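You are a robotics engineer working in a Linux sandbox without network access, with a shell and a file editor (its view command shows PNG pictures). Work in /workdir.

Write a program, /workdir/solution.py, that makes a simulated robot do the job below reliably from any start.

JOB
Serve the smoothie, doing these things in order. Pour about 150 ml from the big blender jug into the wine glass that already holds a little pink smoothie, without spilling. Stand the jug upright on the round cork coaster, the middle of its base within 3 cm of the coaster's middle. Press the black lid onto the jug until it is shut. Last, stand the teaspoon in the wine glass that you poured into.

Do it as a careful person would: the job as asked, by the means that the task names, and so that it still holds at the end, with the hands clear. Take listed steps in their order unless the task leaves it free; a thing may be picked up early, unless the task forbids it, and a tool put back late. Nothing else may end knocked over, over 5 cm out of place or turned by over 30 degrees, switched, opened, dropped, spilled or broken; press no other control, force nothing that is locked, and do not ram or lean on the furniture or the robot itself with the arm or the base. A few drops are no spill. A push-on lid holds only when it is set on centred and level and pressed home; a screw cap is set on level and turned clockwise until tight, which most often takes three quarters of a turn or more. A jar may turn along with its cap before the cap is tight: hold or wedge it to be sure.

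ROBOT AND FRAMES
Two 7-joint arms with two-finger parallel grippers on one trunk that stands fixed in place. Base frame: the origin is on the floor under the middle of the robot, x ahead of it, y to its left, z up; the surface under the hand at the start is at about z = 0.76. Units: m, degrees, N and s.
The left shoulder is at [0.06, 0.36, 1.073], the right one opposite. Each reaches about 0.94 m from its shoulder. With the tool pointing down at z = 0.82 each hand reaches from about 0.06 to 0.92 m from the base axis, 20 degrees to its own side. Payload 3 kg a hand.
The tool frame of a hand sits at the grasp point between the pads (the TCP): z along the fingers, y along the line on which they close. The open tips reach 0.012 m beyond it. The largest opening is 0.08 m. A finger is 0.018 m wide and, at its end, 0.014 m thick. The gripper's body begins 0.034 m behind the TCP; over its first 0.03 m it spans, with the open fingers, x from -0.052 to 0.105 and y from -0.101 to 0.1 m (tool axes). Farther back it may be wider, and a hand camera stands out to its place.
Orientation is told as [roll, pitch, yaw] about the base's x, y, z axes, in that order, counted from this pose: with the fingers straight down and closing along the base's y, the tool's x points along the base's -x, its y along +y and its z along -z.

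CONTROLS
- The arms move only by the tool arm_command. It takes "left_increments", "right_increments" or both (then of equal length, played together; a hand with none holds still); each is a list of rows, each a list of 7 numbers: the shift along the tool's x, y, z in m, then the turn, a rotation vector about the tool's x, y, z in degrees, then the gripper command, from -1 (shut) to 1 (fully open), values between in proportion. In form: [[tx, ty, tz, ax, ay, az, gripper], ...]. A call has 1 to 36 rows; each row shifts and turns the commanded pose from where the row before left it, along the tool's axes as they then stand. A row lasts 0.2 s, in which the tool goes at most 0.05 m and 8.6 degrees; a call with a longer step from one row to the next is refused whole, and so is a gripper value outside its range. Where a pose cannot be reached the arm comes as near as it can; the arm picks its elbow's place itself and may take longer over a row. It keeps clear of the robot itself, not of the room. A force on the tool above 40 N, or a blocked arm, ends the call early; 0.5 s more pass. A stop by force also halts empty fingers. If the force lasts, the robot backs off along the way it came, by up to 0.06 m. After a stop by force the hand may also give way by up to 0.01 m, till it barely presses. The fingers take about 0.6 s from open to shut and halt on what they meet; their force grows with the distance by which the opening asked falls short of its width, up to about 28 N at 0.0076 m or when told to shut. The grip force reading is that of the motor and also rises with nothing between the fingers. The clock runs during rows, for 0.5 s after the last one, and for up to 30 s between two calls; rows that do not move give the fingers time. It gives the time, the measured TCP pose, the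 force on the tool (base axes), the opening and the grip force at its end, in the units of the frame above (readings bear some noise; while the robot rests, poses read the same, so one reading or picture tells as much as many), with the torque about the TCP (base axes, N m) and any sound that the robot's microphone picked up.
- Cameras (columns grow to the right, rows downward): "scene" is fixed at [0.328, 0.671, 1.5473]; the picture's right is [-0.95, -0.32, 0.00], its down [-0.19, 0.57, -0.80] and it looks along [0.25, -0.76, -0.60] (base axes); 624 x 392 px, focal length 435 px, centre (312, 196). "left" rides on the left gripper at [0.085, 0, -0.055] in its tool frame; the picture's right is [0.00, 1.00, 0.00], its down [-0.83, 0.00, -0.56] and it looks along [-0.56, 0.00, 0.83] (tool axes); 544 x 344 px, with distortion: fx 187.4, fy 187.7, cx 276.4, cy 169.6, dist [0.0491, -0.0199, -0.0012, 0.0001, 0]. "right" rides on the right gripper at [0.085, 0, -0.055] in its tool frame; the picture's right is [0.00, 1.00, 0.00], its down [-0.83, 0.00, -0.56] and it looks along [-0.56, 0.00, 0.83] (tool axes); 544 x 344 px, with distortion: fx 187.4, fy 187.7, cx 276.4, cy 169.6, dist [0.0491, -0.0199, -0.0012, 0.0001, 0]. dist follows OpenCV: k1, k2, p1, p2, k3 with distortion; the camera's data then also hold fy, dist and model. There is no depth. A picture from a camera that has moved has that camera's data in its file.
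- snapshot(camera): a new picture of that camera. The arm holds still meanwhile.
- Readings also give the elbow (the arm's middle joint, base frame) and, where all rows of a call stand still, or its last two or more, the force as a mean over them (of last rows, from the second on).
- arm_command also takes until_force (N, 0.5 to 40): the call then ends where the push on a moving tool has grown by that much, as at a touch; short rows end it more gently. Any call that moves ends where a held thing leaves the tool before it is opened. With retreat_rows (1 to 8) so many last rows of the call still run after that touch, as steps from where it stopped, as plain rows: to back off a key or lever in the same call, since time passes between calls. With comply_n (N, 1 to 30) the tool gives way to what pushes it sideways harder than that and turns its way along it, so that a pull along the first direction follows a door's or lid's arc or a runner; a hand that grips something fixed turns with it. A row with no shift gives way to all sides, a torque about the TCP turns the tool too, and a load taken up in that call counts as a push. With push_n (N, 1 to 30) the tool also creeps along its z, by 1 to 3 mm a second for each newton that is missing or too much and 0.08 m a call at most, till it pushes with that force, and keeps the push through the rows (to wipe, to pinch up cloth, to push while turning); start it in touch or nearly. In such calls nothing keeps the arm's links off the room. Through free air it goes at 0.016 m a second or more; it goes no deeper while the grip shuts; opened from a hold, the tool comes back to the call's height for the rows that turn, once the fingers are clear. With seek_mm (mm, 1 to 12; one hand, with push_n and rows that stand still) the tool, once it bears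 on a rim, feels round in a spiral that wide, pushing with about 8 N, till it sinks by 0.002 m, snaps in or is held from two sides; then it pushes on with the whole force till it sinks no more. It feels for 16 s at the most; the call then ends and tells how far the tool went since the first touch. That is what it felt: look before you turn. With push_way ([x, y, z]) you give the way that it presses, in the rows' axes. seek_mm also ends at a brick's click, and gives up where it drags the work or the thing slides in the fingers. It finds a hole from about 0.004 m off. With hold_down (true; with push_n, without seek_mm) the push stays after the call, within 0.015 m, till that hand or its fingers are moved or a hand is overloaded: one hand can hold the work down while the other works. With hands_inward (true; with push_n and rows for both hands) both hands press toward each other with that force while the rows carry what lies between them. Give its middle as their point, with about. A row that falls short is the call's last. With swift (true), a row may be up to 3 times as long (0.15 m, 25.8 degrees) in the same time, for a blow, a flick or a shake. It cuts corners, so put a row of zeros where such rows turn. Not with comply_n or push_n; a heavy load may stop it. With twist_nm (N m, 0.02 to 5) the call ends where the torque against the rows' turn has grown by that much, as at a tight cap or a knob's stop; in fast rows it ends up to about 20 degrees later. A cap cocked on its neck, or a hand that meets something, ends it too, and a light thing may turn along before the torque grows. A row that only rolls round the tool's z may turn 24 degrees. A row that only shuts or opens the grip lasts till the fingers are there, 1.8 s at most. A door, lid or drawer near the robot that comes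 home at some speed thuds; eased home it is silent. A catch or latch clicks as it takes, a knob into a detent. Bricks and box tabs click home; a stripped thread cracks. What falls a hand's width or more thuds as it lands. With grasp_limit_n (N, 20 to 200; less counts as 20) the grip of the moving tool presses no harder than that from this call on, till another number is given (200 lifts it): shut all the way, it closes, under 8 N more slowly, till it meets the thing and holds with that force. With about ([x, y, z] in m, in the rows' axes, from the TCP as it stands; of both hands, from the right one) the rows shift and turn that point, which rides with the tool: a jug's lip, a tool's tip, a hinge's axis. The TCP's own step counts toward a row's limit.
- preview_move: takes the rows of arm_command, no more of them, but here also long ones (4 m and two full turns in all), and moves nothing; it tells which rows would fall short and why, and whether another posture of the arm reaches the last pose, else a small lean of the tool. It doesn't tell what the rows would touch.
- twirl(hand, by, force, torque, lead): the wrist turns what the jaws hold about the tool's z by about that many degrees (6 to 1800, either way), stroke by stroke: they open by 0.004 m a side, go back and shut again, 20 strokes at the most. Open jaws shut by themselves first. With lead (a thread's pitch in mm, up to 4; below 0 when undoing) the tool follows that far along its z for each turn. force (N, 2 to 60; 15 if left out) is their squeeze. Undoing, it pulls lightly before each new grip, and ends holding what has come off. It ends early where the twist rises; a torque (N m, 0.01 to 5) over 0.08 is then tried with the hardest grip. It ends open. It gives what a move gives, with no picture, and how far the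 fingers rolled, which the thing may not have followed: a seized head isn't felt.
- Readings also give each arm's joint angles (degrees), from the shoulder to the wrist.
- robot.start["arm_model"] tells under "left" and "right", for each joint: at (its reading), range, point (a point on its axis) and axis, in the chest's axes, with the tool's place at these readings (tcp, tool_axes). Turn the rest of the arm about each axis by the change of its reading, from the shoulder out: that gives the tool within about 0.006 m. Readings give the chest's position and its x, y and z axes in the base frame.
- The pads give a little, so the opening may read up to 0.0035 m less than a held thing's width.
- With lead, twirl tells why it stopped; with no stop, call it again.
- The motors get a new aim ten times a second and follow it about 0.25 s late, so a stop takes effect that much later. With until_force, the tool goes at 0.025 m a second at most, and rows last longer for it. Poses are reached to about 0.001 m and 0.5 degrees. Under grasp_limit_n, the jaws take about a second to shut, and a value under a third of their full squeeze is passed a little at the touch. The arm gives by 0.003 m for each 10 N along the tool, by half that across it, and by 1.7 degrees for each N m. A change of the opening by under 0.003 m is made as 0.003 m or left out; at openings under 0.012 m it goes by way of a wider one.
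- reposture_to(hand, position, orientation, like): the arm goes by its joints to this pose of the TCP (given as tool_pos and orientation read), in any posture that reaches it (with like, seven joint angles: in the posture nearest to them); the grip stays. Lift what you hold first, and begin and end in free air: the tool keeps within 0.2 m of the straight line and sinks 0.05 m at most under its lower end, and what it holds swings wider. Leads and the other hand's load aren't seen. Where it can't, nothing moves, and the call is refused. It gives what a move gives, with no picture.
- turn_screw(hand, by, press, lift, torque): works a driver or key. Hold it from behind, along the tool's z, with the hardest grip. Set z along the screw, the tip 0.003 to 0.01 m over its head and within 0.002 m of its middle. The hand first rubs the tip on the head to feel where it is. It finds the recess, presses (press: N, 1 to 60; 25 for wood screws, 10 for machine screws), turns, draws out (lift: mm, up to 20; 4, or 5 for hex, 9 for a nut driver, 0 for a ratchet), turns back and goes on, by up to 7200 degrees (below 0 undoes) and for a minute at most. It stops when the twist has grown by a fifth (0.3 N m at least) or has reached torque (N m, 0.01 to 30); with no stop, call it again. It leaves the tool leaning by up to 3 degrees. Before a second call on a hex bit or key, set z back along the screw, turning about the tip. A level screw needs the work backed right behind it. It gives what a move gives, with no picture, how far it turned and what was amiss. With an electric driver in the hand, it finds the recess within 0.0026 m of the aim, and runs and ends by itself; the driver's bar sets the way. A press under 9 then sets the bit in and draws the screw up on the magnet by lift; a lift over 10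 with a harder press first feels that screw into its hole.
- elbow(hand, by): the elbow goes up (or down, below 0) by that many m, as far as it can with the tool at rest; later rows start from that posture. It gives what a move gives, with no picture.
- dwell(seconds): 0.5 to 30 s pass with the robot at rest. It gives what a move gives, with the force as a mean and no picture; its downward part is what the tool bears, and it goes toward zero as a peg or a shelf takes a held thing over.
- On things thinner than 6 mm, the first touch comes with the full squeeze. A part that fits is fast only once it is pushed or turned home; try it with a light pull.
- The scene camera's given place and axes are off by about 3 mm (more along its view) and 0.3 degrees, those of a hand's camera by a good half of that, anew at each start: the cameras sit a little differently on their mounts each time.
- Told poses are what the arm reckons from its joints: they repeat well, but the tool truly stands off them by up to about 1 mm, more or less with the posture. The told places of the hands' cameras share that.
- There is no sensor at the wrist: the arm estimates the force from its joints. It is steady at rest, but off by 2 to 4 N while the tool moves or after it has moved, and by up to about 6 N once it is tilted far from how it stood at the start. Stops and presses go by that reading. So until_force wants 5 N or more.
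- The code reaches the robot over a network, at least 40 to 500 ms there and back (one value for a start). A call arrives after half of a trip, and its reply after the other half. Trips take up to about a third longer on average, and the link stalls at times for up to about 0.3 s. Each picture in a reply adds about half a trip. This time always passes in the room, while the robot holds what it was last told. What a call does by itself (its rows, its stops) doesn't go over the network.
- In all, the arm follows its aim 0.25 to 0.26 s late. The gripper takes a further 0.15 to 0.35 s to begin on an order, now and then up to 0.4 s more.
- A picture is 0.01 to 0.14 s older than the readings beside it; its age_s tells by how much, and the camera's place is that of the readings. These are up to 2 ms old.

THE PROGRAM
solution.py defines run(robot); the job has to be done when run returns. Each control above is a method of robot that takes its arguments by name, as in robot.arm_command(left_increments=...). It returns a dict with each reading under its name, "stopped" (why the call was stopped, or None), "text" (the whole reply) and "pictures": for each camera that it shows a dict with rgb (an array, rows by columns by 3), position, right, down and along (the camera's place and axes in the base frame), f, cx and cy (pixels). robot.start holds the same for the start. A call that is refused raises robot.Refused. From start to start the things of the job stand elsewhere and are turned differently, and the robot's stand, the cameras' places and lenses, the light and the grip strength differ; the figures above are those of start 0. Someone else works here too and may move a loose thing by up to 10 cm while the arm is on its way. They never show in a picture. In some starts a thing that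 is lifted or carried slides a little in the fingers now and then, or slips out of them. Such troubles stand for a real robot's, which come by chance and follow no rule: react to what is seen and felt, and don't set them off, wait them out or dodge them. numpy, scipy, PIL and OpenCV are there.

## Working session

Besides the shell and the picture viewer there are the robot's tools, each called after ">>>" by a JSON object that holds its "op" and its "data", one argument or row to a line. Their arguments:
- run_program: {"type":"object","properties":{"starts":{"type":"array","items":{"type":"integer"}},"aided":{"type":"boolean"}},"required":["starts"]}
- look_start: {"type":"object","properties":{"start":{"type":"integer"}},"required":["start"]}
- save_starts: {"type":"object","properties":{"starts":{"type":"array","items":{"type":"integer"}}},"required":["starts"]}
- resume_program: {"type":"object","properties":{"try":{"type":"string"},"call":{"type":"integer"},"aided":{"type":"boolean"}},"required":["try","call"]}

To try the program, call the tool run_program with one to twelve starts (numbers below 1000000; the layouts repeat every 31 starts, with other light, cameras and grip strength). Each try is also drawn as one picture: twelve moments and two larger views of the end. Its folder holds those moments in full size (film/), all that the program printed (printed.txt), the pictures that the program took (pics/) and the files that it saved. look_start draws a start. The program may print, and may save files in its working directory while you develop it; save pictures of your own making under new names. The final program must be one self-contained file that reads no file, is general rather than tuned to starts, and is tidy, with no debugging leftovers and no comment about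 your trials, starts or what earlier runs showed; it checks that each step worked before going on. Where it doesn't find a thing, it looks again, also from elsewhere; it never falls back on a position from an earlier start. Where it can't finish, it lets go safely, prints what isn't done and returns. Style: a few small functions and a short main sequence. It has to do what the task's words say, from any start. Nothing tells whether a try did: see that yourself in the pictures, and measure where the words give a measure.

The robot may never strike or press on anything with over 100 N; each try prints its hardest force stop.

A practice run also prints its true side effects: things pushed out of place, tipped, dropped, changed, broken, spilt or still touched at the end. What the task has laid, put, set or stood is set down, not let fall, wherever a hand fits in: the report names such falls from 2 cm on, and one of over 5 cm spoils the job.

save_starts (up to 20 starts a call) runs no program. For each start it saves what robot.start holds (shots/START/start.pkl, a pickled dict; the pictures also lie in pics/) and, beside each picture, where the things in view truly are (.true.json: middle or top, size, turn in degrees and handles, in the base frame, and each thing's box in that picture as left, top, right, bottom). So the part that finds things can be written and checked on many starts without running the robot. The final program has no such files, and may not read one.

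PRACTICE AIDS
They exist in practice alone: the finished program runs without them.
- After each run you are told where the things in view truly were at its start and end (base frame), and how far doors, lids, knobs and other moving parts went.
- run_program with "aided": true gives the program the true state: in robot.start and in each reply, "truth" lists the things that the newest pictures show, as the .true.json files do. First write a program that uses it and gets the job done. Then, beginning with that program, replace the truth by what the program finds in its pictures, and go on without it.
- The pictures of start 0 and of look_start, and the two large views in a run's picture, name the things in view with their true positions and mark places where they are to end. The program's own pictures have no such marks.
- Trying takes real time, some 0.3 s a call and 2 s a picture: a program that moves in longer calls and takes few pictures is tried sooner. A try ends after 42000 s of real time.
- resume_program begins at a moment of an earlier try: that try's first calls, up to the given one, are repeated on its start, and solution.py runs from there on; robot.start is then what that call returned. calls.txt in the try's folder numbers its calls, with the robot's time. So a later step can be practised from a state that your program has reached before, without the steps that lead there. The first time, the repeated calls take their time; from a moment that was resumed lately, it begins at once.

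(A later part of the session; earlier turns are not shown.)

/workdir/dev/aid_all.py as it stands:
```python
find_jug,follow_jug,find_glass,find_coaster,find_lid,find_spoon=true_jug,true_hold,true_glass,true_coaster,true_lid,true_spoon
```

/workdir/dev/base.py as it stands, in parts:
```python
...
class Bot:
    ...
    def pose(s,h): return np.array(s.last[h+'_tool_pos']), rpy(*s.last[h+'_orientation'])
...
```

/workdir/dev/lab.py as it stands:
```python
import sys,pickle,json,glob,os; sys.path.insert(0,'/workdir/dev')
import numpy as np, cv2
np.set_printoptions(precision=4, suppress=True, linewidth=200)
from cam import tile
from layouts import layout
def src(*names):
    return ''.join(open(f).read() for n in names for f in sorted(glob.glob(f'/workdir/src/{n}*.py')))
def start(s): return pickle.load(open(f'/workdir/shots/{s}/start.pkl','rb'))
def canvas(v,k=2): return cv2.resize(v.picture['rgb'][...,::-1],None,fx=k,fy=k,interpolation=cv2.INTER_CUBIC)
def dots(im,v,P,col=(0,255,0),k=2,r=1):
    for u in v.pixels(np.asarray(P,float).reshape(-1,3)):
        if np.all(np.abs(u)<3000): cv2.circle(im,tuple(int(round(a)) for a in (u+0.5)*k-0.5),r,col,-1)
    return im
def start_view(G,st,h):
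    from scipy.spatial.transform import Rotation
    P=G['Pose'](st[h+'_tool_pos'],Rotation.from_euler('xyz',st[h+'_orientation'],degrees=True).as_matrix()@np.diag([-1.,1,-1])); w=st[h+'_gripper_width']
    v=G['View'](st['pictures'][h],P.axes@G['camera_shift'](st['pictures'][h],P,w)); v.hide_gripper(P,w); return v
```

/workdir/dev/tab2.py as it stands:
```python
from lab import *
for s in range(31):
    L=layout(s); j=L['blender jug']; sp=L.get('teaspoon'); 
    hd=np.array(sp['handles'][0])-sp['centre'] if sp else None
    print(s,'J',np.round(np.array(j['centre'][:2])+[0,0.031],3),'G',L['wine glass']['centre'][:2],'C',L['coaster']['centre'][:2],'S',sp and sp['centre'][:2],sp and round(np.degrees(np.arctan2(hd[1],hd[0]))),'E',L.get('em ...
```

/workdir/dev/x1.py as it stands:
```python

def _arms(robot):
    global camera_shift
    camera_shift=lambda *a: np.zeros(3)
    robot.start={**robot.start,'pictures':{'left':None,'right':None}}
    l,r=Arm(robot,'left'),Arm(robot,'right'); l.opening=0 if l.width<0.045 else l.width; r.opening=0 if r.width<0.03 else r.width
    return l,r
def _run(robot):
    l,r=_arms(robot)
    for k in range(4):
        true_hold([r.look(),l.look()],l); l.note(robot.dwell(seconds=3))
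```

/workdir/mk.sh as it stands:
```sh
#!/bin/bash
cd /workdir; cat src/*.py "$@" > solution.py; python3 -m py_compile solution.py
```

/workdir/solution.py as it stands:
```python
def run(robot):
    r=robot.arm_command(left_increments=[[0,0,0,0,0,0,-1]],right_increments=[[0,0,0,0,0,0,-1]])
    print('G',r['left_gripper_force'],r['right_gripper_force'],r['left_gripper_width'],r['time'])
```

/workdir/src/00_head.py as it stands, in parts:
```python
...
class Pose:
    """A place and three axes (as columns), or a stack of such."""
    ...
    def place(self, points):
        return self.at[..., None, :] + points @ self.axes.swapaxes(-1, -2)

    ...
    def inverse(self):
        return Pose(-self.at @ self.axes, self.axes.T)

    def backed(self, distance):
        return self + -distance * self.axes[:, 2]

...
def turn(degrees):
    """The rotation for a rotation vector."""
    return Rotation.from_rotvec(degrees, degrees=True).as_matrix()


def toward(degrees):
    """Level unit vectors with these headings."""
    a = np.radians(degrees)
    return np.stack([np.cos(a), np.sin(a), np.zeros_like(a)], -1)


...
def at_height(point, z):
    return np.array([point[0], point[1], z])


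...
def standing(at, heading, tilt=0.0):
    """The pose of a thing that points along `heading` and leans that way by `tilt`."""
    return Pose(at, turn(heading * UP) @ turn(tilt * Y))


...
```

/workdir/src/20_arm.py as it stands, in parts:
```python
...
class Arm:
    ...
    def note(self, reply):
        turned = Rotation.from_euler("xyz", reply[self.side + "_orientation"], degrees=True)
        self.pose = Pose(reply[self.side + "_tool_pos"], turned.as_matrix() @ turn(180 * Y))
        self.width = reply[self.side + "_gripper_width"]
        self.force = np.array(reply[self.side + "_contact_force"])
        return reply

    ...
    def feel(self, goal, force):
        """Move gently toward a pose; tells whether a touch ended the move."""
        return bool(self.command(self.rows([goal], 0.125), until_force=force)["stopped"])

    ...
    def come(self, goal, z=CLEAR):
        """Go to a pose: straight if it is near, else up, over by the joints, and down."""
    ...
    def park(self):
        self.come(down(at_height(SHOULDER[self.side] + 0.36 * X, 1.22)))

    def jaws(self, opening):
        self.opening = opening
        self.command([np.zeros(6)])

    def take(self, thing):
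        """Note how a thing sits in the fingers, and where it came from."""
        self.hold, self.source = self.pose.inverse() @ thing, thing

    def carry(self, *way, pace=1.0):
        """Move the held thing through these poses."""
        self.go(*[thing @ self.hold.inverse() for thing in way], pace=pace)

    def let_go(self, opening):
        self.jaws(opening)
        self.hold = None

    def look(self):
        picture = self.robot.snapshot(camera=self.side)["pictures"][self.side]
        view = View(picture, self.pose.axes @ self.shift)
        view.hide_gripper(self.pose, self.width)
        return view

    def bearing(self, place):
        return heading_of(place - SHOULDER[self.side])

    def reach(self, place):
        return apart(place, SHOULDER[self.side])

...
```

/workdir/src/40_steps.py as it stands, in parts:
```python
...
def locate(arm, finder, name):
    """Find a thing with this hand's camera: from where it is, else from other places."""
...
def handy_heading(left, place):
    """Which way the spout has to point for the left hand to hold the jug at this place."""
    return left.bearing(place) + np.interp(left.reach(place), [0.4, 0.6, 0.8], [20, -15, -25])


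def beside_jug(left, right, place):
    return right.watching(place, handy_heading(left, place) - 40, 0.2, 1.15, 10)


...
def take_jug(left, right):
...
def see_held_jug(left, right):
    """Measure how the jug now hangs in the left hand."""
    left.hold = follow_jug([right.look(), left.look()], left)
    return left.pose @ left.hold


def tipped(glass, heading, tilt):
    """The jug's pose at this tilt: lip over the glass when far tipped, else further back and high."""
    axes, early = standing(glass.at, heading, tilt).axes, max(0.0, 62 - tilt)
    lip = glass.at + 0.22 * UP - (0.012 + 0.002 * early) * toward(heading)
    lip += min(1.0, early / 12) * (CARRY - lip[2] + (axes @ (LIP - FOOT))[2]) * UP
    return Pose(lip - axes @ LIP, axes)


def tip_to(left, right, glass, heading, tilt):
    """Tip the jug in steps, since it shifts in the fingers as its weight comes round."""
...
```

```bash
cd /workdir && ls runs runs/021* runs/021*/film | head -80; cat dev/mont.py; python3 dev/tab2.py; cat shots/3/pics/000_left.true.json | head -100
```

```text
runs:
003_start0
004_start25
005_start25
006_start25
007_start25
008_start25
009_start25
010_start25
011_start25
012_start25
013_start25
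014_start25
015_start25
016_start25
017_start25
018_start0
019_start0
020_start0
021_start0
022_start1
022_start10
022_start11
022_start12
022_start2
022_start3
022_start4
022_start5
022_start6
022_start7
022_start8
022_start9

runs/021_start0:
calls.txt
film
film.png
log.pkl
pics
printed.txt
solution.py

runs/021_start0/film:
00_0s.png
01_12s.png
02_26s.png
03_44s.png
04_56s.png
05_70s.png
06_81s.png
07_93s.png
08_104s.png
09_126s.png
10_145s.png
11_154s.png
import sys,cv2,numpy as np
def mont(files,out,cols,scale=1.0):
    ims=[cv2.imread(f) for f in files]
    ims=[cv2.resize(i,None,fx=scale,fy=scale,interpolation=cv2.INTER_CUBIC) for i in ims]
    h=max(i.shape[0] for i in ims); w=max(i.shape[1] for i in ims)
    rows=(len(ims)+cols-1)//cols
    M=np.zeros((rows*h,cols*w,3),np.uint8)
    for k,(i,f) in enumerate(zip(ims,files)):
        r,c=divmod(k,cols); M[r*h:r*h+i.shape[0],c*w:c*w+i.shape[1]]=i
        cv2.putText(M,'/'.join(f.split('/')[-3::2]),(c*w+3,r*h+12),0,0.4,(0,255,255),1)
    cv2.imwrite(out,M)
if __name__=='__main__':
    mont(sys.argv[4:],sys.argv[1],int(sys.argv[2]),float(sys.argv[3]))
0 J [ 0.57 -0.1 ] G [0.845, 0.037] C [0.566, 0.064] S [0.408, -0.171] -15 E [0.675, -0.295] L None
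1 J [0.699 0.002] G [0.739, 0.306] C [0.63, 0.163] S [0.598, -0.307] -15 E [0, 0] L None
2 J [ 0.646 -0.015] G [0.937, -0.017] C [0.464, -0.001] S [0.498, -0.152] -72 E [0.725, -0.245] L None
3 J [0.616 0.031] G [0.851, 0.148] C [0.458, -0.027] S [0.453, -0.242] -99 E [0.725, -0.245] L None
4 J [ 0.57 -0.05] G [0.666, 0.247] C [0.4, 0.003] S [0.549, -0.256] -28 E [0.675, -0.245] L None
5 J [0.629 0.121] G [0.81, 0.057] C [0.461, 0.139] S [0.557, -0.319] -145 E [0, 0] L None
6 J [ 0.553 -0.167] G [0.733, 0.152] C [0.429, 0.062] S [0.562, -0.4] 74 E [0.675, -0.295] L None
7 J [ 0.62 -0.1 ] G [0.822, 0.255] C [0.497, 0.074] S [0.453, -0.151] -12 E [0.725, -0.295] L None
8 J [ 0.591 -0.083] G [0.681, 0.086] C [0.476, 0.061] S [0.44, -0.14] -125 E [0.725, -0.295] L None
9 J [ 0.53 -0.01] G [0.806, 0.215] C [0.394, 0.132] S [0.521, -0.337] -152 E [0.675, -0.195] L None
10 J [ 0.55  -0.207] G [0.779, -0.006] C [0.493, 0.086] S [0.598, -0.429] 96 E [0.725, -0.295] L None
11 J [0.636 0.076] G [0.858, 0.114] C [0.456, 0.09] S [0.488, -0.084] -69 E [0, 0] L None
12 J [ 0.482 -0.095] G [0.65, 0.073] C [0.404, 0.062] S [0.391, -0.38] 69 E [0.675, -0.295] L None
13 J [ 0.654 -0.044] G [0.678, 0.196] C [0.503, 0.122] S [0.568, -0.317] 87 E [0.725, -0.245] L None
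14 J [ 0.655 -0.059] G [0.815, 0.081] C [0.66, 0.113] S [0.55, -0.455] 55 E [0.725, -0.245] L [0.528, 0.292, 0.782]
15 J [ 0.4   -0.161] G [0.741, -0.013] C [0.61, 0.057] S [0.55, -0.383] 125 E [0.675, -0.295] L None
16 J [ 0.54  -0.253] G [0.685, 0.169] C [0.646, -0.01] S [0.427, -0.403] -96 E [0, 0] L None
17 J [ 0.62 -0.05] G [0.871, 0.179] C [0.469, 0.038] S [0.545, -0.354] -15 E [0, 0] L None
18 J [ 0.599 -0.1  ] G [0.796, 0.013] C [0.486, 0.053] S [0.462, -0.282] 72 E [0, 0] L None
19 J [ 0.639 -0.057] G [0.85, 0.094] C [0.489, 0.085] S [0.476, -0.343] 145 E [0.725, -0.245] L None
20 J [0.57 0.  ] G [0.719, 0.3] C [0.444, 0.158] S [0.47, -0.311] 152 E [0.675, -0.195] L None
21 J [ 0.62 -0.05] G [0.919, 0.254] C [0.646, 0.132] S [0.559, -0.289] -111 E [0.725, -0.245] L None
22 J [ 0.652 -0.054] G [0.785, 0.17] C [0.555, 0.119] S [0.445, -0.073] 129 E [0, 0] L None
23 J [0.573 0.104] G [0.702, 0.242] C [0.409, 0.048] S [0.438, -0.254] -133 E [0.675, -0.195] L None
24 J [ 0.602 -0.172] G [0.699, 0.166] C [0.518, 0.088] S [0.462, -0.085] 96 E [0.725, -0.245] L None
25 J [0.54  0.072] G [0.847, 0.157] C [0.701, 0.109] S [0.515, -0.244] -24 E [0, 0] L None
26 J [ 0.63 -0.06] G [0.702, 0.256] C [0.621, 0.113] S [0.479, -0.135] -131 E [0.725, -0.245] L None
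27 J [ 0.468 -0.111] G [0.673, -0.028] C [0.583, 0.118] S [0.565, -0.347] 165 E [0.725, -0.245] L None
28 J [0.637 0.014] G [0.781, 0.138] C [0.461, -0.028] S [0.508, -0.346] 6 E [0.725, -0.245] L None
29 J [0.597 0.02 ] G [0.822, 0.167] C [0.418, 0.007] S [0.513, -0.263] 84 E [0.675, -0.245] L None
30 J [ 0.62 -0.05] G [0.709, 0.15] C [0.453, -0.013] S [0.486, -0.227] -62 E [0, 0] L None
{"time_s": 0.0, "things": [{"name": "blender jug", "centre": [0.616, 0.0, 0.873], "size": [0.205, 0.143, 0.225], "yaw": 90.0, "tilt": 0, "foot_top_z": [0.76, 0.985], "handles": [[0.616, -0.088, 0.915]], "box": [61, 91, 191, 177]}, {"name": "wine glass", "centre": [0.851, 0.148, 0.86], "size": [0.077, 0.077, 0.2], "yaw": 106.0, "tilt": 0, "foot_top_z": [0.76, 0.959], "box": [199, 169, 239, 229]}, {"name": "coaster", "centre": [0.458, -0.027, 0.763], "size": [0.1, 0.1, 0.006], "yaw": -82.0, "tilt": 0, "foot_top_z": [0.76, 0.766], "box": [101, 11, 150, 65]}, {"name": "teaspoon", "centre": [0.453, -0.242, 0.767], "size": [0.14, 0.029, 0.014], "yaw": 81.0, "tilt": 0, "foot_top_z": [0.76, 0.774], "handles": [[0.45, -0.261, 0.767]], "box": [6, 30, 63, 51]}, {"name": "wine glass", "centre": [0.725, -0.245, 0.86], "size": [0.077, 0.077, 0.2], "yaw": -90.0, "tilt": 0, "foot_top_z": [0.76, 0.959], "box": [9, 133, 107, 195]}]}
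```

View /workdir/start0/pics/000_scene.png

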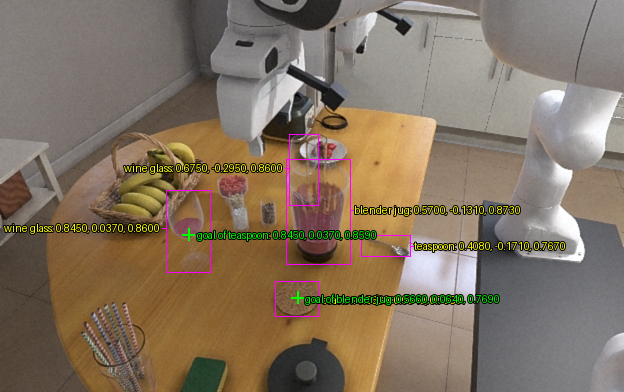

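```bash
cd /workdir && cat > dev/x2.py <<'EOF'

def _run(robot):
    left, right = Arm(robot, "left"), Arm(robot, "right")
    glass = locate(left, find_glass, "glass")
    take_jug(left, right)
    heading = left.bearing(glass.at) + np.interp(left.reach(glass.at), [0.85, 0.95], [-20, -32])
    see_held_jug(left, right)
    left.carry(tipped(glass, heading, 0), pace=0.5)
    tip_to(left, right, glass, heading, 62)
    for k in range(2):
        left.note(robot.dwell(seconds=3)); see_held_jug(left, right)
EOF
./mk.sh dev/log.py dev/aid.py dev/aid_all.py dev/x2.py; cat solution.py | wc -l
```

```text
714
```

>>> {"op": "run_program", "data": {
  "starts": [3,8],
  "aided": true
}}

```text
start 3: the program ran to its end; ended at 88 s after 65 calls; force stops 0; side effects: jug tipped; jug is still touched; picture: runs/023_start3/film.png
truly, at the start (base frame, m): blender jug middle [0.616, 0.0, 0.873], turned 90.0 degrees; wine glass middle [0.851, 0.148, 0.86], turned 106.0 degrees; coaster middle [0.458, -0.027, 0.763], turned -82.0 degrees; teaspoon middle [0.453, -0.242, 0.767], turned 81.0 degrees; wine glass middle [0.725, -0.245, 0.86], turned -90.0 degrees
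truly, at the end (base frame, m): blender jug middle [0.722, 0.236, 1.016], turned -36.0 degrees; wine glass middle [0.851, 0.148, 0.86], turned 106.0 degrees; coaster middle [0.458, -0.027, 0.763], turned -82.0 degrees; teaspoon middle [0.453, -0.242, 0.767], turned 81.0 degrees; wine glass middle [0.725, -0.245, 0.86], turned -90.0 degrees; paper straw middle [0.823, 0.386, 0.868], turned -84.0 degrees; paper straw middle [0.835, 0.389, 0.868], turned -50.0 degrees; paper straw middle [0.842, 0.396, 0.868], turned -37.0 degrees; paper straw middle [0.795, 0.435, 0.868], turned 145.0 degrees; paper straw middle [0.802, 0.441, 0.868], turned 134.0 degrees; paper straw middle [0.848, 0.426, 0.868], turned 15.0 degrees; paper straw middle [0.842, 0.437, 0.868], turned 48.0 degrees; glass of straws middle [0.819, 0.416, 0.835], turned -90.0 degrees; sponge middle [0.705, 0.375, 0.776]; tall glass middle [0.72, -0.345, 0.835], turned -90.0 degrees; blender lid middle [0.528, 0.292, 0.782], turned -90.0 degrees
ip_to>carry>go>command l 6 p [0.5989, 0.3242, 1.1849] q [35, -9, -11, 138, -107, 84, -15] F [-0.3, 4.5, -14.7] w 0.0386 25.0  
   38  59.6 tip_to>carry>go>command l 1 p [0.5993, 0.3234, 1.1834] q [35, -9, -11, 138, -107, 83, -17] F [-0.6, 4.6, -14.7] w 0.0386 24.8  
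     jug tilt 15.2 heading -35.2 tcp [-0.1193 -0.0008  0.1491] z [0.06 0.99 0.13] y [ 0.67 -0.14  0.73] w 0.0386
   41  62.1 tip_to>carry>go>command l 6 p [0.6218, 0.3078, 1.2106] q [35, -8, -10, 132, -105, 80, -35] F [-1.5, 4.6, -13.7] w 0.0386 25.3  
     jug tilt 28.8 heading -33.2 tcp [-0.1199 -0.001   0.1488] z [0.07 0.98 0.17] y [ 0.67 -0.17  0.72] w 0.0386
   44  64.9 tip_to>carry>go>command l 6 p [0.6546, 0.2845, 1.2218] q [34, -4, -10, 126, -105, 76, -51] F [-0.8, 4.2, -15.1] w 0.0348 25.3  
   45  65.8 tip_to>carry>go>command l 1 p [0.6527, 0.2859, 1.2235] q [34, -4, -10, 126, -106, 76, -51] F [-1.1, 3.6, -14.8] w 0.0343 25.2  
     jug tilt 37.4 heading -33.6 tcp [-0.1196 -0.0005  0.1524] z [0.1  0.98 0.18] y [ 0.74 -0.2   0.64] w 0.0343
   48  68.3 tip_to>carry>go>command l 6 p [0.6794, 0.2668, 1.2105] q [34, 1, -10, 121, -105, 71, -65] F [-1.0, 3.2, -13.3] w 0.0292 25.3  
     jug tilt 42.0 heading -34.3 tcp [-0.1206  0.0003  0.155 ] z [0.13 0.97 0.18] y [ 0.83 -0.21  0.51] w 0.0292
   51  71.3 tip_to>carry>go>command l 8 p [0.6978, 0.2551, 1.1618] q [33, 7, -10, 119, -104, 69, -76] F [-1.3, 4.9, -15.1] w 0.0235 25.3  
     jug tilt 44.3 heading -29.7 tcp [-0.1207  0.0004  0.1576] z [0.2  0.95 0.24] y [ 0.91 -0.27  0.3 ] w 0.0235
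   54  75.1 tip_to>carry>go>command l 12 p [0.7061, 0.2495, 1.1432] q [38, 8, -16, 120, -107, 62, -87] F [-1.2, 3.7, -14.1] w 0.0194 25.2  
     jug tilt 47.8 heading -32.8 tcp [-0.1208  0.001   0.1598] z [0.24 0.94 0.25] y [ 0.95 -0.28  0.12] w 0.0194
   57  78.6 tip_to>carry>go>command l 11 p [0.7215, 0.2402, 1.1186] q [36, 11, -16, 117, -106, 58, -100] F [-1.4, 3.2, -14.1] w 0.0189 24.5  
     jug tilt 60.2 heading -34.7 tcp [-0.1212  0.001   0.1616] z [0.24 0.94 0.26] y [ 0.96 -0.27  0.09] w 0.0189
   60  83.0  l 0 p [0.7208, 0.2405, 1.1177] q [36, 11, -16, 117, -106, 58, -100] F [-1.3, 3.9, -14.0] w 0.0189 25.3  
     jug tilt 60.0 heading -33.7 tcp [-0.1209  0.0008  0.1603] z [0.25 0.93 0.27] y [ 0.96 -0.28  0.08] w 0.0189
   63  87.3  l 0 p [0.7208, 0.2405, 1.1177] q [36, 11, -16, 117, -106, 58, -100] F [-1.3, 4.0, -14.0] w 0.0189 25.4  
     jug tilt 60.0 heading -33.7 tcp [-0.1209  0.0008  0.1603] z [0.25 0.93 0.27] y [ 0.96 -0.28  0.08] w 0.0189

start 8: the program ran to its end; ended at 91 s after 64 calls; force stops 0; side effects: jug tipped; jug is still touched; picture: runs/023_start8/film.png
truly, at the start (base frame, m): blender jug middle [0.591, -0.114, 0.873], turned 90.0 degrees; wine glass middle [0.681, 0.086, 0.86], turned 106.0 degrees; coaster middle [0.476, 0.061, 0.763], turned 4.0 degrees; teaspoon middle [0.44, -0.14, 0.767], turned 54.0 degrees; wine glass middle [0.725, -0.295, 0.86], turned -90.0 degrees
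truly, at the end (base frame, m): blender jug middle [0.568, 0.193, 1.016], turned -45.0 degrees; wine glass middle [0.681, 0.086, 0.86], turned 106.0 degrees; coaster middle [0.476, 0.061, 0.763], turned 4.0 degrees; teaspoon middle [0.44, -0.14, 0.767], turned 54.0 degrees; wine glass middle [0.725, -0.295, 0.86], turned -90.0 degrees; blender lid middle [0.528, 0.242, 0.782], turned -90.0 degrees; paper straw middle [0.822, 0.336, 0.868], turned -84.0 degrees; paper straw middle [0.795, 0.385, 0.868], turned 145.0 degrees; tall glass middle [0.72, -0.395, 0.835], turned -90.0 degrees; sponge middle [0.705, 0.325, 0.776]; paper straw middle [0.835, 0.339, 0.868], turned -50.0 degrees; paper straw middle [0.802, 0.391, 0.868], turned 134.0 degrees; paper straw middle [0.842, 0.346, 0.868], turned -37.0 degrees; paper straw middle [0.847, 0.353, 0.868], turned -26.0 degrees; paper straw middle [0.85, 0.362, 0.868], turned -14.0 degrees; paper straw middle [0.848, 0.376, 0.868], turned 15.0 degrees
 61.0 tip_to>carry>go>command l 7 p [0.4641, 0.2955, 1.1914] q [44, -39, -9, 164, -111, 84, -19] F [0.7, -4.3, -19.0] w 0.0416 22.4  
   37  61.9 tip_to>carry>go>command l 1 p [0.4637, 0.2957, 1.1911] q [44, -39, -9, 164, -111, 83, -21] F [-0.4, -4.0, -18.5] w 0.0416 21.3  
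     jug tilt 18.8 heading -46.5 tcp [-0.1187  0.0011  0.1483] z [0.09 0.98 0.2 ] y [ 0.61 -0.22  0.76] w 0.0416
   40  64.4 tip_to>carry>go>command l 6 p [0.4874, 0.2738, 1.2131] q [44, -34, -7, 157, -109, 82, -36] F [-0.2, -3.1, -18.3] w 0.0412 20.8  
     jug tilt 32.0 heading -44.0 tcp [-0.1188  0.001   0.1486] z [0.08 0.97 0.22] y [ 0.62 -0.23  0.75] w 0.0412
   43  67.3 tip_to>carry>go>command l 6 p [0.5169, 0.2451, 1.2227] q [43, -27, -7, 150, -107, 79, -52] F [0.8, -2.9, -18.5] w 0.0355 18.9  
   44  68.2 tip_to>carry>go>command l 1 p [0.5153, 0.2451, 1.2235] q [43, -28, -7, 150, -108, 79, -51] F [0.5, -3.4, -19.0] w 0.0355 19.6  
     jug tilt 39.2 heading -42.9 tcp [-0.1195  0.0012  0.152 ] z [0.11 0.96 0.24] y [ 0.71 -0.25  0.66] w 0.0355
   47  70.8 tip_to>carry>go>command l 7 p [0.5373, 0.2263, 1.1886] q [44, -21, -8, 148, -109, 76, -60] F [0.5, -4.2, -17.6] w 0.03 20.4  
     jug tilt 43.2 heading -41.9 tcp [-0.1199  0.0012  0.1548] z [0.16 0.95 0.26] y [ 0.81 -0.28  0.52] w 0.03
   50  74.5 tip_to>carry>go>command l 10 p [0.5501, 0.2134, 1.1508] q [42, -16, -7, 147, -109, 72, -70] F [0.8, -2.5, -17.9] w 0.0207 22.0  
     jug tilt 46.8 heading -20.5 tcp [-0.1173  0.0048  0.1615] z [0.4  0.75 0.52] y [ 0.8  -0.57  0.2 ] w 0.0207
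   53  79.6 tip_to>carry>go>command l 15 p [0.5674, 0.2008, 1.1223] q [41, -18, -17, 148, -136, 46, -74] F [-0.3, -3.6, -18.9] w 0.019 18.3  
     jug tilt 57.3 heading -37.8 tcp [-0.117   0.0056  0.1628] z [0.46 0.68 0.57] y [ 0.79 -0.6   0.09] w 0.019
   56  81.9 tip_to>carry>go>command l 5 p [0.5737, 0.1969, 1.1156] q [42, -17, -20, 146, -144, 40, -74] F [1.6, -1.6, -18.2] w 0.019 18.3  
     jug tilt 60.2 heading -43.4 tcp [-0.1171  0.0058  0.1628] z [0.46 0.68 0.57] y [ 0.8  -0.59  0.05] w 0.019
   59  86.1  l 0 p [0.5737, 0.197, 1.1157] q [42, -17, -20, 146, -144, 40, -74] F [1.5, -2.0, -18.0] w 0.019 17.6  
     jug tilt 60.2 heading -43.4 tcp [-0.1169  0.0052  0.1634] z [0.46 0.68 0.57] y [ 0.8  -0.59  0.06] w 0.019
   62  90.4  l 0 p [0.5737, 0.197, 1.1157] q [42, -17, -20, 146, -144, 40, -74] F [1.6, -2.0, -17.9] w 0.019 17.9  
     jug tilt 60.2 heading -43.4 tcp [-0.1169  0.0052  0.1634] z [0.46 0.68 0.57] y [ 0.8  -0.59  0.06] w 0.019
```

```bash
cd /workdir && cat runs/023_start8/printed.txt | cut -c1-220 | head -40; cat runs/023_start8/calls.txt | head -30; python3 dev/mont.py v/a.png 2 1.3 runs/023_start8/film/{08,09,10,11}*
```

```text
shift left [ 0.0011 -0.0035  0.0002]
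shift right [ 0.0016  0.0004 -0.0019]
    2   2.5 take_jug>park>come l 0 p [0.4198, 0.3597, 1.2199] q [0, -36, 0, 131, 0, 85, 0] F [1.3, -1.3, 0.3] w 0.08 0.1  
    4   5.7 take_jug>turn_jug>close_in>come r 0 p [0.5908, -0.1826, 1.18] q [13, -1, 5, 103, 0, 78, -72] F [1.1, 1.1, 2.5] w 0.08 0.0  
    5   7.0 take_jug>turn_jug>close_in>come>go>command r 3 p [0.5908, -0.1835, 1.0614] q [13, 2, 5, 117, 0, 60, -71] F [-0.1, 0.2, 1.8] w 0.08 0.0  
    7   8.6 take_jug>turn_jug>jaws>command r 1 p [0.5909, -0.1836, 1.0612] q [13, 2, 5, 117, 0, 60, -71] F [0.0, 0.0, 1.4] w 0.0659 0.1  
    8  10.5 take_jug>turn_jug>go>command r 6 p [0.5915, -0.1831, 0.9602] q [18, 10, 0, 123, 0, 47, -72] F [0.3, 0.5, 1.6] w 0.0659 0.0  
    9  12.2 take_jug>turn_jug>jaws>command r 1 p [0.5916, -0.183, 0.9597] q [18, 10, 0, 123, 0, 47, -72] F [0.1, -1.0, 0.6] w 0.019 22.0  
   10  20.0 take_jug>turn_jug>go>command r 36 p [0.5413, 0.0027, 0.9597] q [34, 17, 3, 114, -1, 50, 98] F [2.4, 0.5, 2.3] w 0.019 21.7  
   11  21.7 take_jug>turn_jug>jaws>command r 1 p [0.5413, 0.0029, 0.961] q [34, 16, 3, 114, -1, 50, 97] F [0.1, 0.8, 2.0] w 0.0657 0.2  
   12  23.0 take_jug>turn_jug>go>command r 3 p [0.5409, 0.0024, 1.0606] q [34, 10, 3, 107, -1, 63, 97] F [1.6, 1.9, 2.3] w 0.0657 0.1  
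   13  24.3 take_jug>turn_jug>jaws>command r 1 p [0.5408, 0.0026, 1.0605] q [34, 10, 3, 107, -1, 63, 97] F [1.4, 1.9, 2.4] w 0.0798 0.0  
   15  25.9 take_jug>come>rise>go>command r 3 p [0.5406, 0.0018, 1.1798] q [34, 7, 4, 93, 0, 80, 97] F [1.4, 0.9, 3.3] w 0.0798 0.0  
   16  31.0 take_jug>come r 0 p [0.5601, -0.2807, 1.1802] q [-7, -12, 12, 116, 13, 73, -80] F [0.7, 0.6, 1.5] w 0.0798 0.1  
   17  31.9 take_jug>come>go>command r 1 p [0.56, -0.2803, 1.1501] q [-7, -12, 12, 120, 13, 69, -80] F [0.8, 1.0, 2.6] w 0.0798 0.1  
   18  34.0 take_jug>jaws>command l 1 p [0.4201, 0.3595, 1.2199] q [0, -36, 0, 131, 0, 85, 0] F [1.5, 0.3, -0.2] w 0.06 0.1  
   19  37.3 take_jug>come l 0 p [0.4635, -0.0001, 1.1798] q [57, -8, 5, 135, -98, 79, -12] F [1.7, -2.6, -2.5] w 0.06 0.1  
   20  39.4 take_jug>come>go>command l 7 p [0.465, 0.0003, 0.9052] q [60, 27, 3, 132, -102, 87, 19] F [0.5, -3.1, -1.5] w 0.06 0.1  
   23  40.8 take_jug>go>command l 1 p [0.4739, 0.0038, 0.9055] q [59, 27, 3, 132, -103, 86, 19] F [-0.4, -3.9, -1.9] w 0.06 0.0  
   24  43.9 take_jug>feel>command l 12 p [0.5322, 0.018, 0.9067] q [55, 29, -1, 128, -110, 82, 19] F [0.7, -3.5, -2.1] w 0.06 0.1  
   25  46.5 take_jug>jaws>command l 1 p [0.5321, 0.0183, 0.9062] q [55, 29, -1, 128, -110, 82, 18] F [1.1, -3.8, -1.3] w 0.0325 21.6  
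   26  48.5 take_jug>go>command l 7 p [0.5322, 0.0181, 0.9372] q [55, 24, -1, 130, -109, 81, 15] F [0.7, -3.6, -17.5] w 0.0382 21.8  
     jug tilt 9.0 heading -64.4 tcp [-0.1193 -0.0013  0.1486] z [0.17 0.98 0.1 ] y [ 0.66 -0.19  0.72] w 0.0382
   29  52.0 take_jug>carry>go>command l 11 p [0.5305, 0.0202, 1.1441] q [54, 2, 1, 130, -104, 83, 1] F [0.3, -3.8, -19.2] w 0.0391 21.8  
   30  52.9 take_jug>carry>go>command l 1 p [0.5304, 0.0183, 1.1434] q [54, 3, 1, 130, -103, 84, 1] F [0.1, -3.7, -18.4] w 0.0391 22.5  
     jug tilt 2.1 heading -63.1 tcp [-0.1187 -0.0014  0.1488] z [0.1  0.99 0.13] y [ 0.66 -0.16  0.74] w 0.0391
   33  58.4 carry>go>command l 16 p [0.4464, 0.3087, 1.1429] q [46, -33, -8, 167, -105, 91, 2] F [0.0, -3.2, -18.5] w 0.0416 21.9  
     jug tilt 4.2 heading -40.2 tcp [-0.1188  0.0009  0.149 ] z [0.14 0.97 0.19] y [ 0.6  -0.24  0.76] w 0.0416
   36  61.0 tip_to>carry>go>command l 7 p [0.4641, 0.2955, 1.1914] q [44, -39, -9, 164, -111, 84, -19] F [0.7, -4.3, -19.0] w 0.0416 22.4  
   37  61.9 tip_to>carry>go>command l 1 p [0.4637, 0.2957, 1.1911] q [44, -39, -9, 164, -111, 83, -21] F [-0.4, -4.0, -18.5] w 0.0416 21.3  
     jug tilt 18.8 heading -46.5 tcp [-0.1187  0.0011  0.1483] z [0.09 0.98 0.2 ] y [ 0.61 -0.22  0.76] w 0.0416
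   40  64.4 tip_to>carry>go>command l 6 p [0.4874, 0.2738, 1.2131] q [44, -34, -7, 157, -109, 82, -36] F [-0.2, -3.1, -18.3] w 0.0412 20.8  
     jug tilt 32.0 heading -44.0 tcp [-0.1188  0.001   0.1486] z [0.08 0.97 0.22] y [ 0.62 -0.23  0.75] w 0.0412
   43  67.3 tip_to>carry>go>command l 6 p [0.5169, 0.2451, 1.2227] q [43, -27, -7, 150, -107, 79, -52] F [0.8, -2.9, -18.5] w 0.0355 18.9  
   44  68.2 tip_to>carry>go>command l 1 p [0.5153, 0.2451, 1.2235] q [43, -28, -7, 150, -108, 79, -51] F [0.5, -3.4, -19.0] w 0.0355 19.6  
     jug tilt 39.2 heading -42.9 tcp [-0.1195  0.0012  0.152 ] z [0.11 0.96 0.24] y [ 0.71 -0.25  0.66] w 0.0355
   47  70.8 tip_to>carry>go>command l 7 p [0.5373, 0.2263, 1.1886] q [44, -21, -8, 148, -109, 76, -60] F [0.5, -4.2, -17.6] w 0.03 20.4  
     jug tilt 43.2 heading -41.9 tcp [-0.1199  0.0012  0.1548] z [0.16 0.95 0.26] y [ 0.81 -0.28  0.52] w 0.03
   50  74.5 tip_to>carry>go>command l 10 p [0.5501, 0.2134, 1.1508] q [42, -16, -7, 147, -109, 72, -70] F [0.8, -2.5, -17.9] w 0.0207 22.0  
     jug tilt 46.8 heading -20.5 tcp [-0.1173  0.0048  0.1615] z [0.4  0.75 0.52] y [ 0.8  -0.57  0.2 ] w 0.0207
1 0.2 s snapshot
2 2.5 s reposture_to
3 2.7 s snapshot
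4 5.7 s reposture_to
5 7.0 s arm_command
6 7.2 s snapshot
7 8.6 s arm_command
8 10.5 s arm_command
9 12.2 s arm_command
10 20.0 s arm_command
11 21.7 s arm_command
12 23.0 s arm_command
13 24.3 s arm_command
14 24.5 s snapshot
15 25.9 s arm_command
16 31.0 s reposture_to
17 31.9 s arm_command
18 34.0 s arm_command
19 37.3 s reposture_to
20 39.4 s arm_command
21 39.6 s snapshot
22 39.9 s snapshot
23 40.8 s arm_command
24 43.9 s arm_command
25 46.5 s arm_command
26 48.5 s arm_command
27 48.7 s snapshot
28 49.0 s snapshot
29 52.0 s arm_command
30 52.9 s arm_command
```

View /workdir/v/a.png

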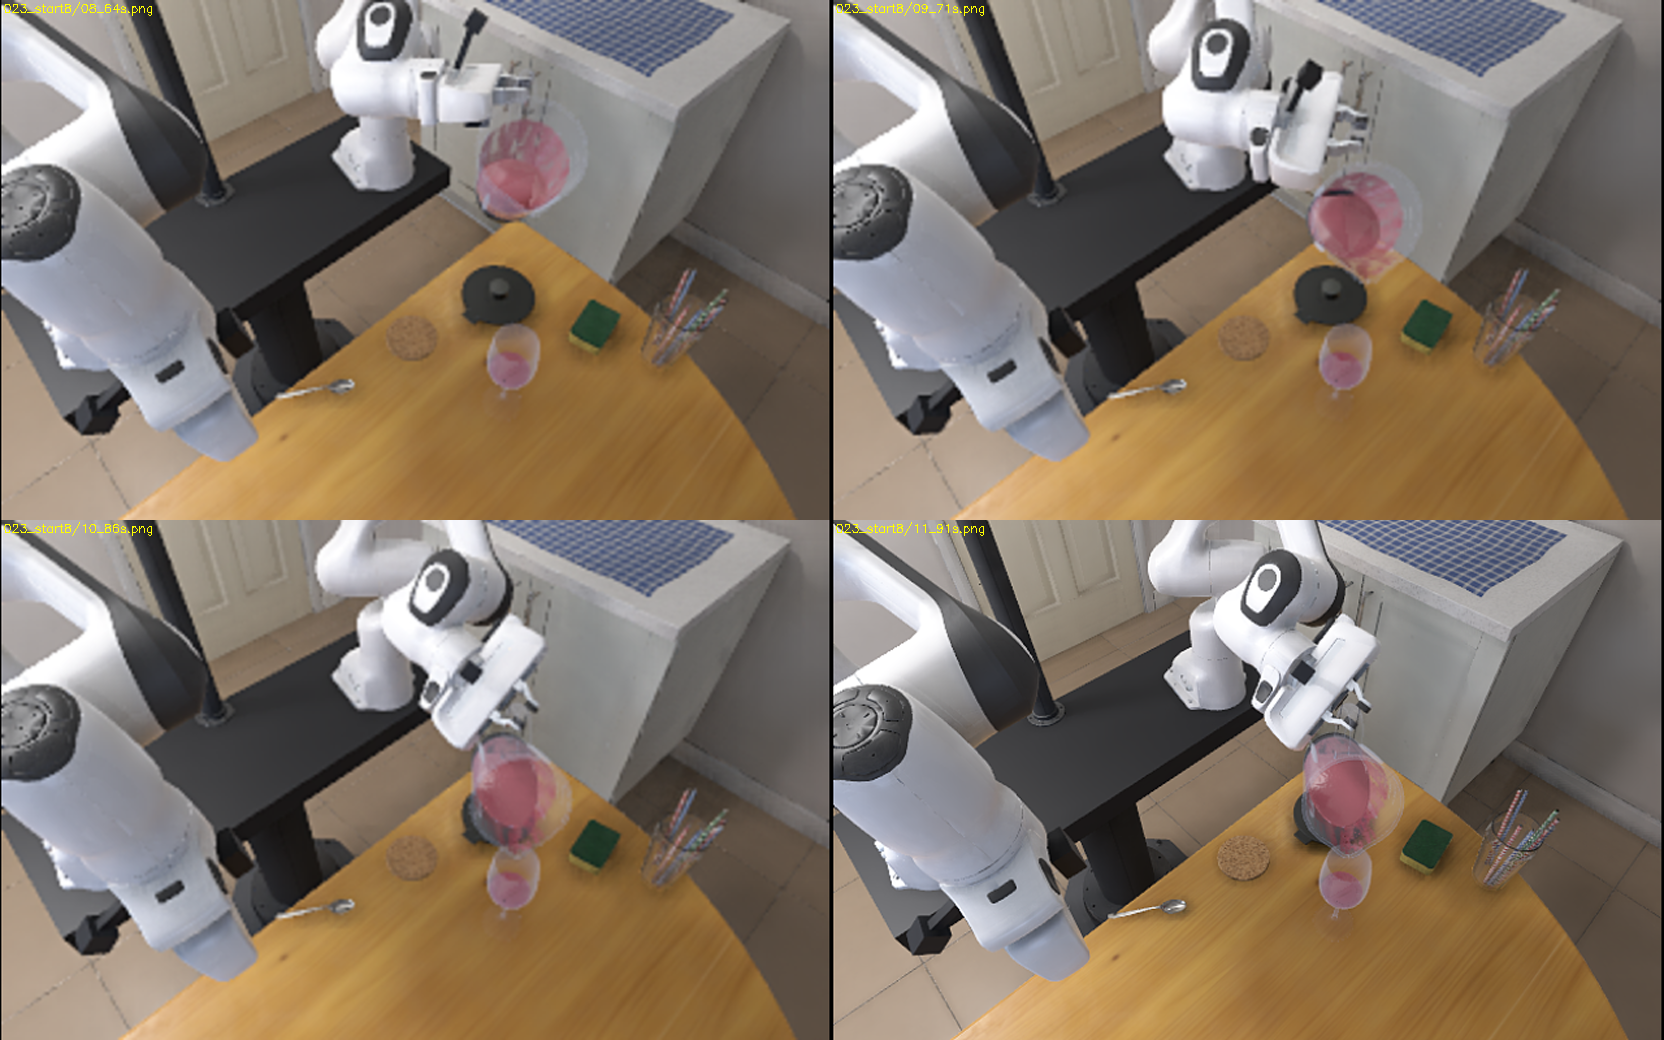

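```bash
cd /workdir && cat > dev/x3.py <<'EOF'

PHI,BETA,PITCH,DEPTH=40,10,10,-0.002
SIDE_GRIP = Pose([-0.119, DEPTH, 0.145], turn(-PITCH*X) @ turn(-BETA * UP) @ turn(-PHI * Y) @ np.c_[UP, X, Y])
EDGE = np.array([0.047, 0, 0])
def leaning(place, heading, tilt):
    axes = standing(place, heading, tilt).axes
    return Pose(place + EDGE[0] * toward(heading) - axes @ EDGE, axes)
def land(left, right, place, heading):
    right.park()
    left.carry(leaning(at_height(place, CARRY), heading, 55), pace=0.5)
    right.come(beside_jug(left, right, place))
    see_held_jug(left, right)
    left.carry(leaning(place + 0.1 * UP, heading, 50), pace=0.5)
    see_held_jug(left, right)
    left.carry(leaning(place + 0.015 * UP, heading, 40), pace=0.4)
    jug = see_held_jug(left, right)
    print('edge', jug.place(EDGE[None])[0] - place)
    left.feel(left.pose + -0.04 * UP, 8)
    jug = see_held_jug(left, right)
    print('edge', jug.place(EDGE[None])[0] - place, left.force)
    edge = jug.place(EDGE[None])[0]
    spot = edge - EDGE[0] * toward(jug.heading)
    grip = left.hold.inverse()
    rise = np.degrees(np.arctan2(grip.axes[2, 2], grip.axes[2, 0]))
    print('rise', rise)
    for part in np.linspace(0, 1, 13)[1:].reshape(3, 4):
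        left.go(*[leaning(spot, jug.heading, jug.tilt * (1 - s)) @ grip @ Pose(np.zeros(3), turn(s * rise * Y)) for s in part], pace=0.3)
        h = left.hold; j = see_held_jug(left, right); left.hold = h
        print('edge', j.place(EDGE[None])[0] - place, left.force)
    left.jaws(0.036)
    left.let_go(0.06)
    left.go(left.pose.backed(0.07), pace=0.4)
    j = find_jug([right.look()])
    print('JUG OFF', j.at - place, j.heading - heading)
def _run(robot):
    left, right = _arms(robot)
    views=[right.look(), left.look()]
    jug=find_jug(views); glass=standing(np.array([0.681,0.086,TABLE]),0); coaster=np.array([0.476,0.061,TABLE+0.006])
    left.come((jug @ SIDE_GRIP).backed(0.06))
    left.feel(jug @ SIDE_GRIP, 10)
    left.jaws(0)
    left.take(jug)
    left.go(left.pose + 0.03 * UP, pace=0.125)
    see_held_jug(left, right)
    left.carry(standing(at_height(jug.at, CARRY), jug.heading), pace=0.5)
    heading = left.bearing(glass.at) + np.interp(left.reach(glass.at), [0.85, 0.95], [-20, -32])
    see_held_jug(left, right)
    left.carry(tipped(glass, heading, 0), pace=0.5)
    tip_to(left, right, glass, heading, 62)
    land(left, right, coaster, handy_heading(left, coaster))
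EOF
./mk.sh dev/log.py dev/aid.py dev/aid_all.py dev/x1.py dev/x3.py
```

```text
(no output)
```

>>> {"op": "resume_program", "data": {
  "try": "023_start8",
  "call": 18,
  "aided": true
}}

```text
start 8: the program ran to its end; ended at 76 s after 34 calls; force stops 0; side effects: jug tipped; jug/cap on the floor; spilled 167 ml or g; spilled 42 ml, which were soaked up; something was spilt; picture: runs/024_start8/film.png
truly, at the start (base frame, m): blender jug middle [0.591, -0.114, 0.873], turned 90.0 degrees; wine glass middle [0.681, 0.086, 0.86], turned 106.0 degrees; coaster middle [0.476, 0.061, 0.763], turned 4.0 degrees; teaspoon middle [0.44, -0.14, 0.767], turned 54.0 degrees; wine glass middle [0.725, -0.295, 0.86], turned -90.0 degrees
truly, at the end (base frame, m): blender jug middle [0.508, 0.261, 0.811], turned -36.0 degrees; wine glass middle [0.681, 0.086, 0.86], turned 106.0 degrees; coaster middle [0.476, 0.061, 0.763], turned 4.0 degrees; teaspoon middle [0.44, -0.14, 0.767], turned 54.0 degrees; wine glass middle [0.725, -0.295, 0.86], turned -90.0 degrees; tall glass middle [0.72, -0.395, 0.835], turned -90.0 degrees; shot glass of chia seeds middle [0.778, -0.158, 0.798], turned -90.0 degrees; paper straw middle [0.795, 0.385, 0.868], turned 145.0 degrees; paper straw middle [0.822, 0.336, 0.868], turned -84.0 degrees
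   20  64.4 tip_to>carry>go>command l 1 p [0.4549, 0.289, 1.1887] q [-13, -54, 39, 162, -87, 42, -18] F [-0.5, -3.4, -18.3] w 0.0433 21.2  
     jug tilt 17.8 heading -46.5 tcp [-0.1194 -0.0106  0.1476] z [0.11 0.99 0.09] y [ 0.59 -0.14  0.79] w 0.0433
   23  66.8 tip_to>carry>go>command l 6 p [0.4768, 0.2669, 1.2118] q [-15, -48, 41, 155, -83, 46, -36] F [-0.3, -2.5, -18.8] w 0.0431 22.1  
     jug tilt 31.0 heading -42.9 tcp [-0.1199 -0.0105  0.1472] z [0.1  0.99 0.13] y [ 0.6  -0.17  0.78] w 0.0431
   26  69.8 tip_to>carry>go>command l 6 p [0.5041, 0.2408, 1.2222] q [-17, -42, 44, 149, -84, 48, -52] F [1.3, -2.5, -18.8] w 0.0355 22.1  
   27  70.6 tip_to>carry>go>command l 1 p [0.5049, 0.2408, 1.2217] q [-18, -42, 44, 149, -84, 47, -50] F [0.3, -3.6, -18.1] w 0.0355 21.5  
     jug tilt 35.4 heading -42.9 tcp [-0.121  -0.0091  0.151 ] z [0.12 0.98 0.14] y [ 0.72 -0.19  0.67] w 0.0355
   30  73.1 tip_to>carry>go>command l 6 p [0.5182, 0.2302, 1.2273] q [-18, -39, 44, 146, -85, 47, -64] F [0.8, -3.6, -17.8] w 0.0314 22.1  
   31  73.9 tip_to>carry>go>command l 1 p [0.5182, 0.2294, 1.2269] q [-18, -39, 44, 146, -84, 48, -65] F [1.6, -3.2, -17.9] w 0.031 21.9  
     jug tilt 42.7 heading -41.7 tcp [-0.1215 -0.0087  0.1525] z [0.15 0.98 0.16] y [ 0.8  -0.22  0.56] w 0.031
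   34  76.2 tip_to>carry>go>command l 8 p [0.5294, 0.218, 1.1889] q [-20, -34, 48, 146, -88, 49, -69] F [1.0, -2.6, -0.8] w 0.0 15.3 STOP stopped in row 6 (left hand): the held thing left the tool; the comman HEARD thud
FAILED Failed('the left hand was stopped in row 6 (left hand): the held thing left the tool; the commanded pose is now the measured one')
Traceback (most recent call last):
  File "solution.py", line 664, in run
    try: _run(Spy(robot))
         ~~~~^^^^^^^^^^^^
  File "solution.py", line 763, in _run
    tip_to(left, right, glass, heading, 62)
    ~~~~~~^^^^^^^^^^^^^^^^^^^^^^^^^^^^^^^^^
  File "solution.py", line 510, in tip_to
    left.carry(*[tipped(glass, heading, t) for t in way], pace=0.4)
    ~~~~~~~~~~^^^^^^^^^^^^^^^^^^^^^^^^^^^^^^^^^^^^^^^^^^^^^^^^^^^^^
  File "solution.py", line 285, in carry
    self.go(*[thing @ self.hold.inverse() for thing in way], pace=pace)
    ~~~~~~~^^^^^^^^^^^^^^^^^^^^^^^^^^^^^^^^^^^^^^^^^^^^^^^^^^^^^^^^^^^^
  File "solution.py", line 235, in go
    raise Failed(f"the {self.side} hand was {stopped}")
<run_path>.Failed: the left hand was stopped in row 6 (left hand): the held thing left the tool; the commanded pose is now the measured one
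```

```bash
cd /workdir; grep -v '^ *[0-9]' runs/024*/printed.txt | cut -c1-200
```

```text
shift left [0. 0. 0.]
shift right [0. 0. 0.]
     jug tilt 11.0 heading -55.0 tcp [-0.1198 -0.0097  0.1475] z [ 0.25  0.97 -0.03] y [ 0.65 -0.15  0.75] w 0.0397
     jug tilt 3.9 heading -67.7 tcp [-0.1196 -0.0096  0.1475] z [0.11 0.99 0.03] y [ 0.63 -0.09  0.77] w 0.0412
     jug tilt 3.9 heading -40.8 tcp [-0.1201 -0.0101  0.1475] z [0.16 0.98 0.09] y [ 0.58 -0.17  0.79] w 0.0433
     jug tilt 17.8 heading -46.5 tcp [-0.1194 -0.0106  0.1476] z [0.11 0.99 0.09] y [ 0.59 -0.14  0.79] w 0.0433
     jug tilt 31.0 heading -42.9 tcp [-0.1199 -0.0105  0.1472] z [0.1  0.99 0.13] y [ 0.6  -0.17  0.78] w 0.0431
     jug tilt 35.4 heading -42.9 tcp [-0.121  -0.0091  0.151 ] z [0.12 0.98 0.14] y [ 0.72 -0.19  0.67] w 0.0355
     jug tilt 42.7 heading -41.7 tcp [-0.1215 -0.0087  0.1525] z [0.15 0.98 0.16] y [ 0.8  -0.22  0.56] w 0.031
FAILED Failed('the left hand was stopped in row 6 (left hand): the held thing left the tool; the commanded pose is now the measured one')
Traceback (most recent call last):
  File "solution.py", line 664, in run
    try: _run(Spy(robot))
         ~~~~^^^^^^^^^^^^
  File "solution.py", line 763, in _run
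    tip_to(left, right, glass, heading, 62)
    ~~~~~~^^^^^^^^^^^^^^^^^^^^^^^^^^^^^^^^^
  File "solution.py", line 510, in tip_to
    left.carry(*[tipped(glass, heading, t) for t in way], pace=0.4)
    ~~~~~~~~~~^^^^^^^^^^^^^^^^^^^^^^^^^^^^^^^^^^^^^^^^^^^^^^^^^^^^^
  File "solution.py", line 285, in carry
    self.go(*[thing @ self.hold.inverse() for thing in way], pace=pace)
    ~~~~~~~^^^^^^^^^^^^^^^^^^^^^^^^^^^^^^^^^^^^^^^^^^^^^^^^^^^^^^^^^^^^
  File "solution.py", line 235, in go
    raise Failed(f"the {self.side} hand was {stopped}")
<run_path>.Failed: the left hand was stopped in row 6 (left hand): the held thing left the tool; the commanded pose is now the measured one
```

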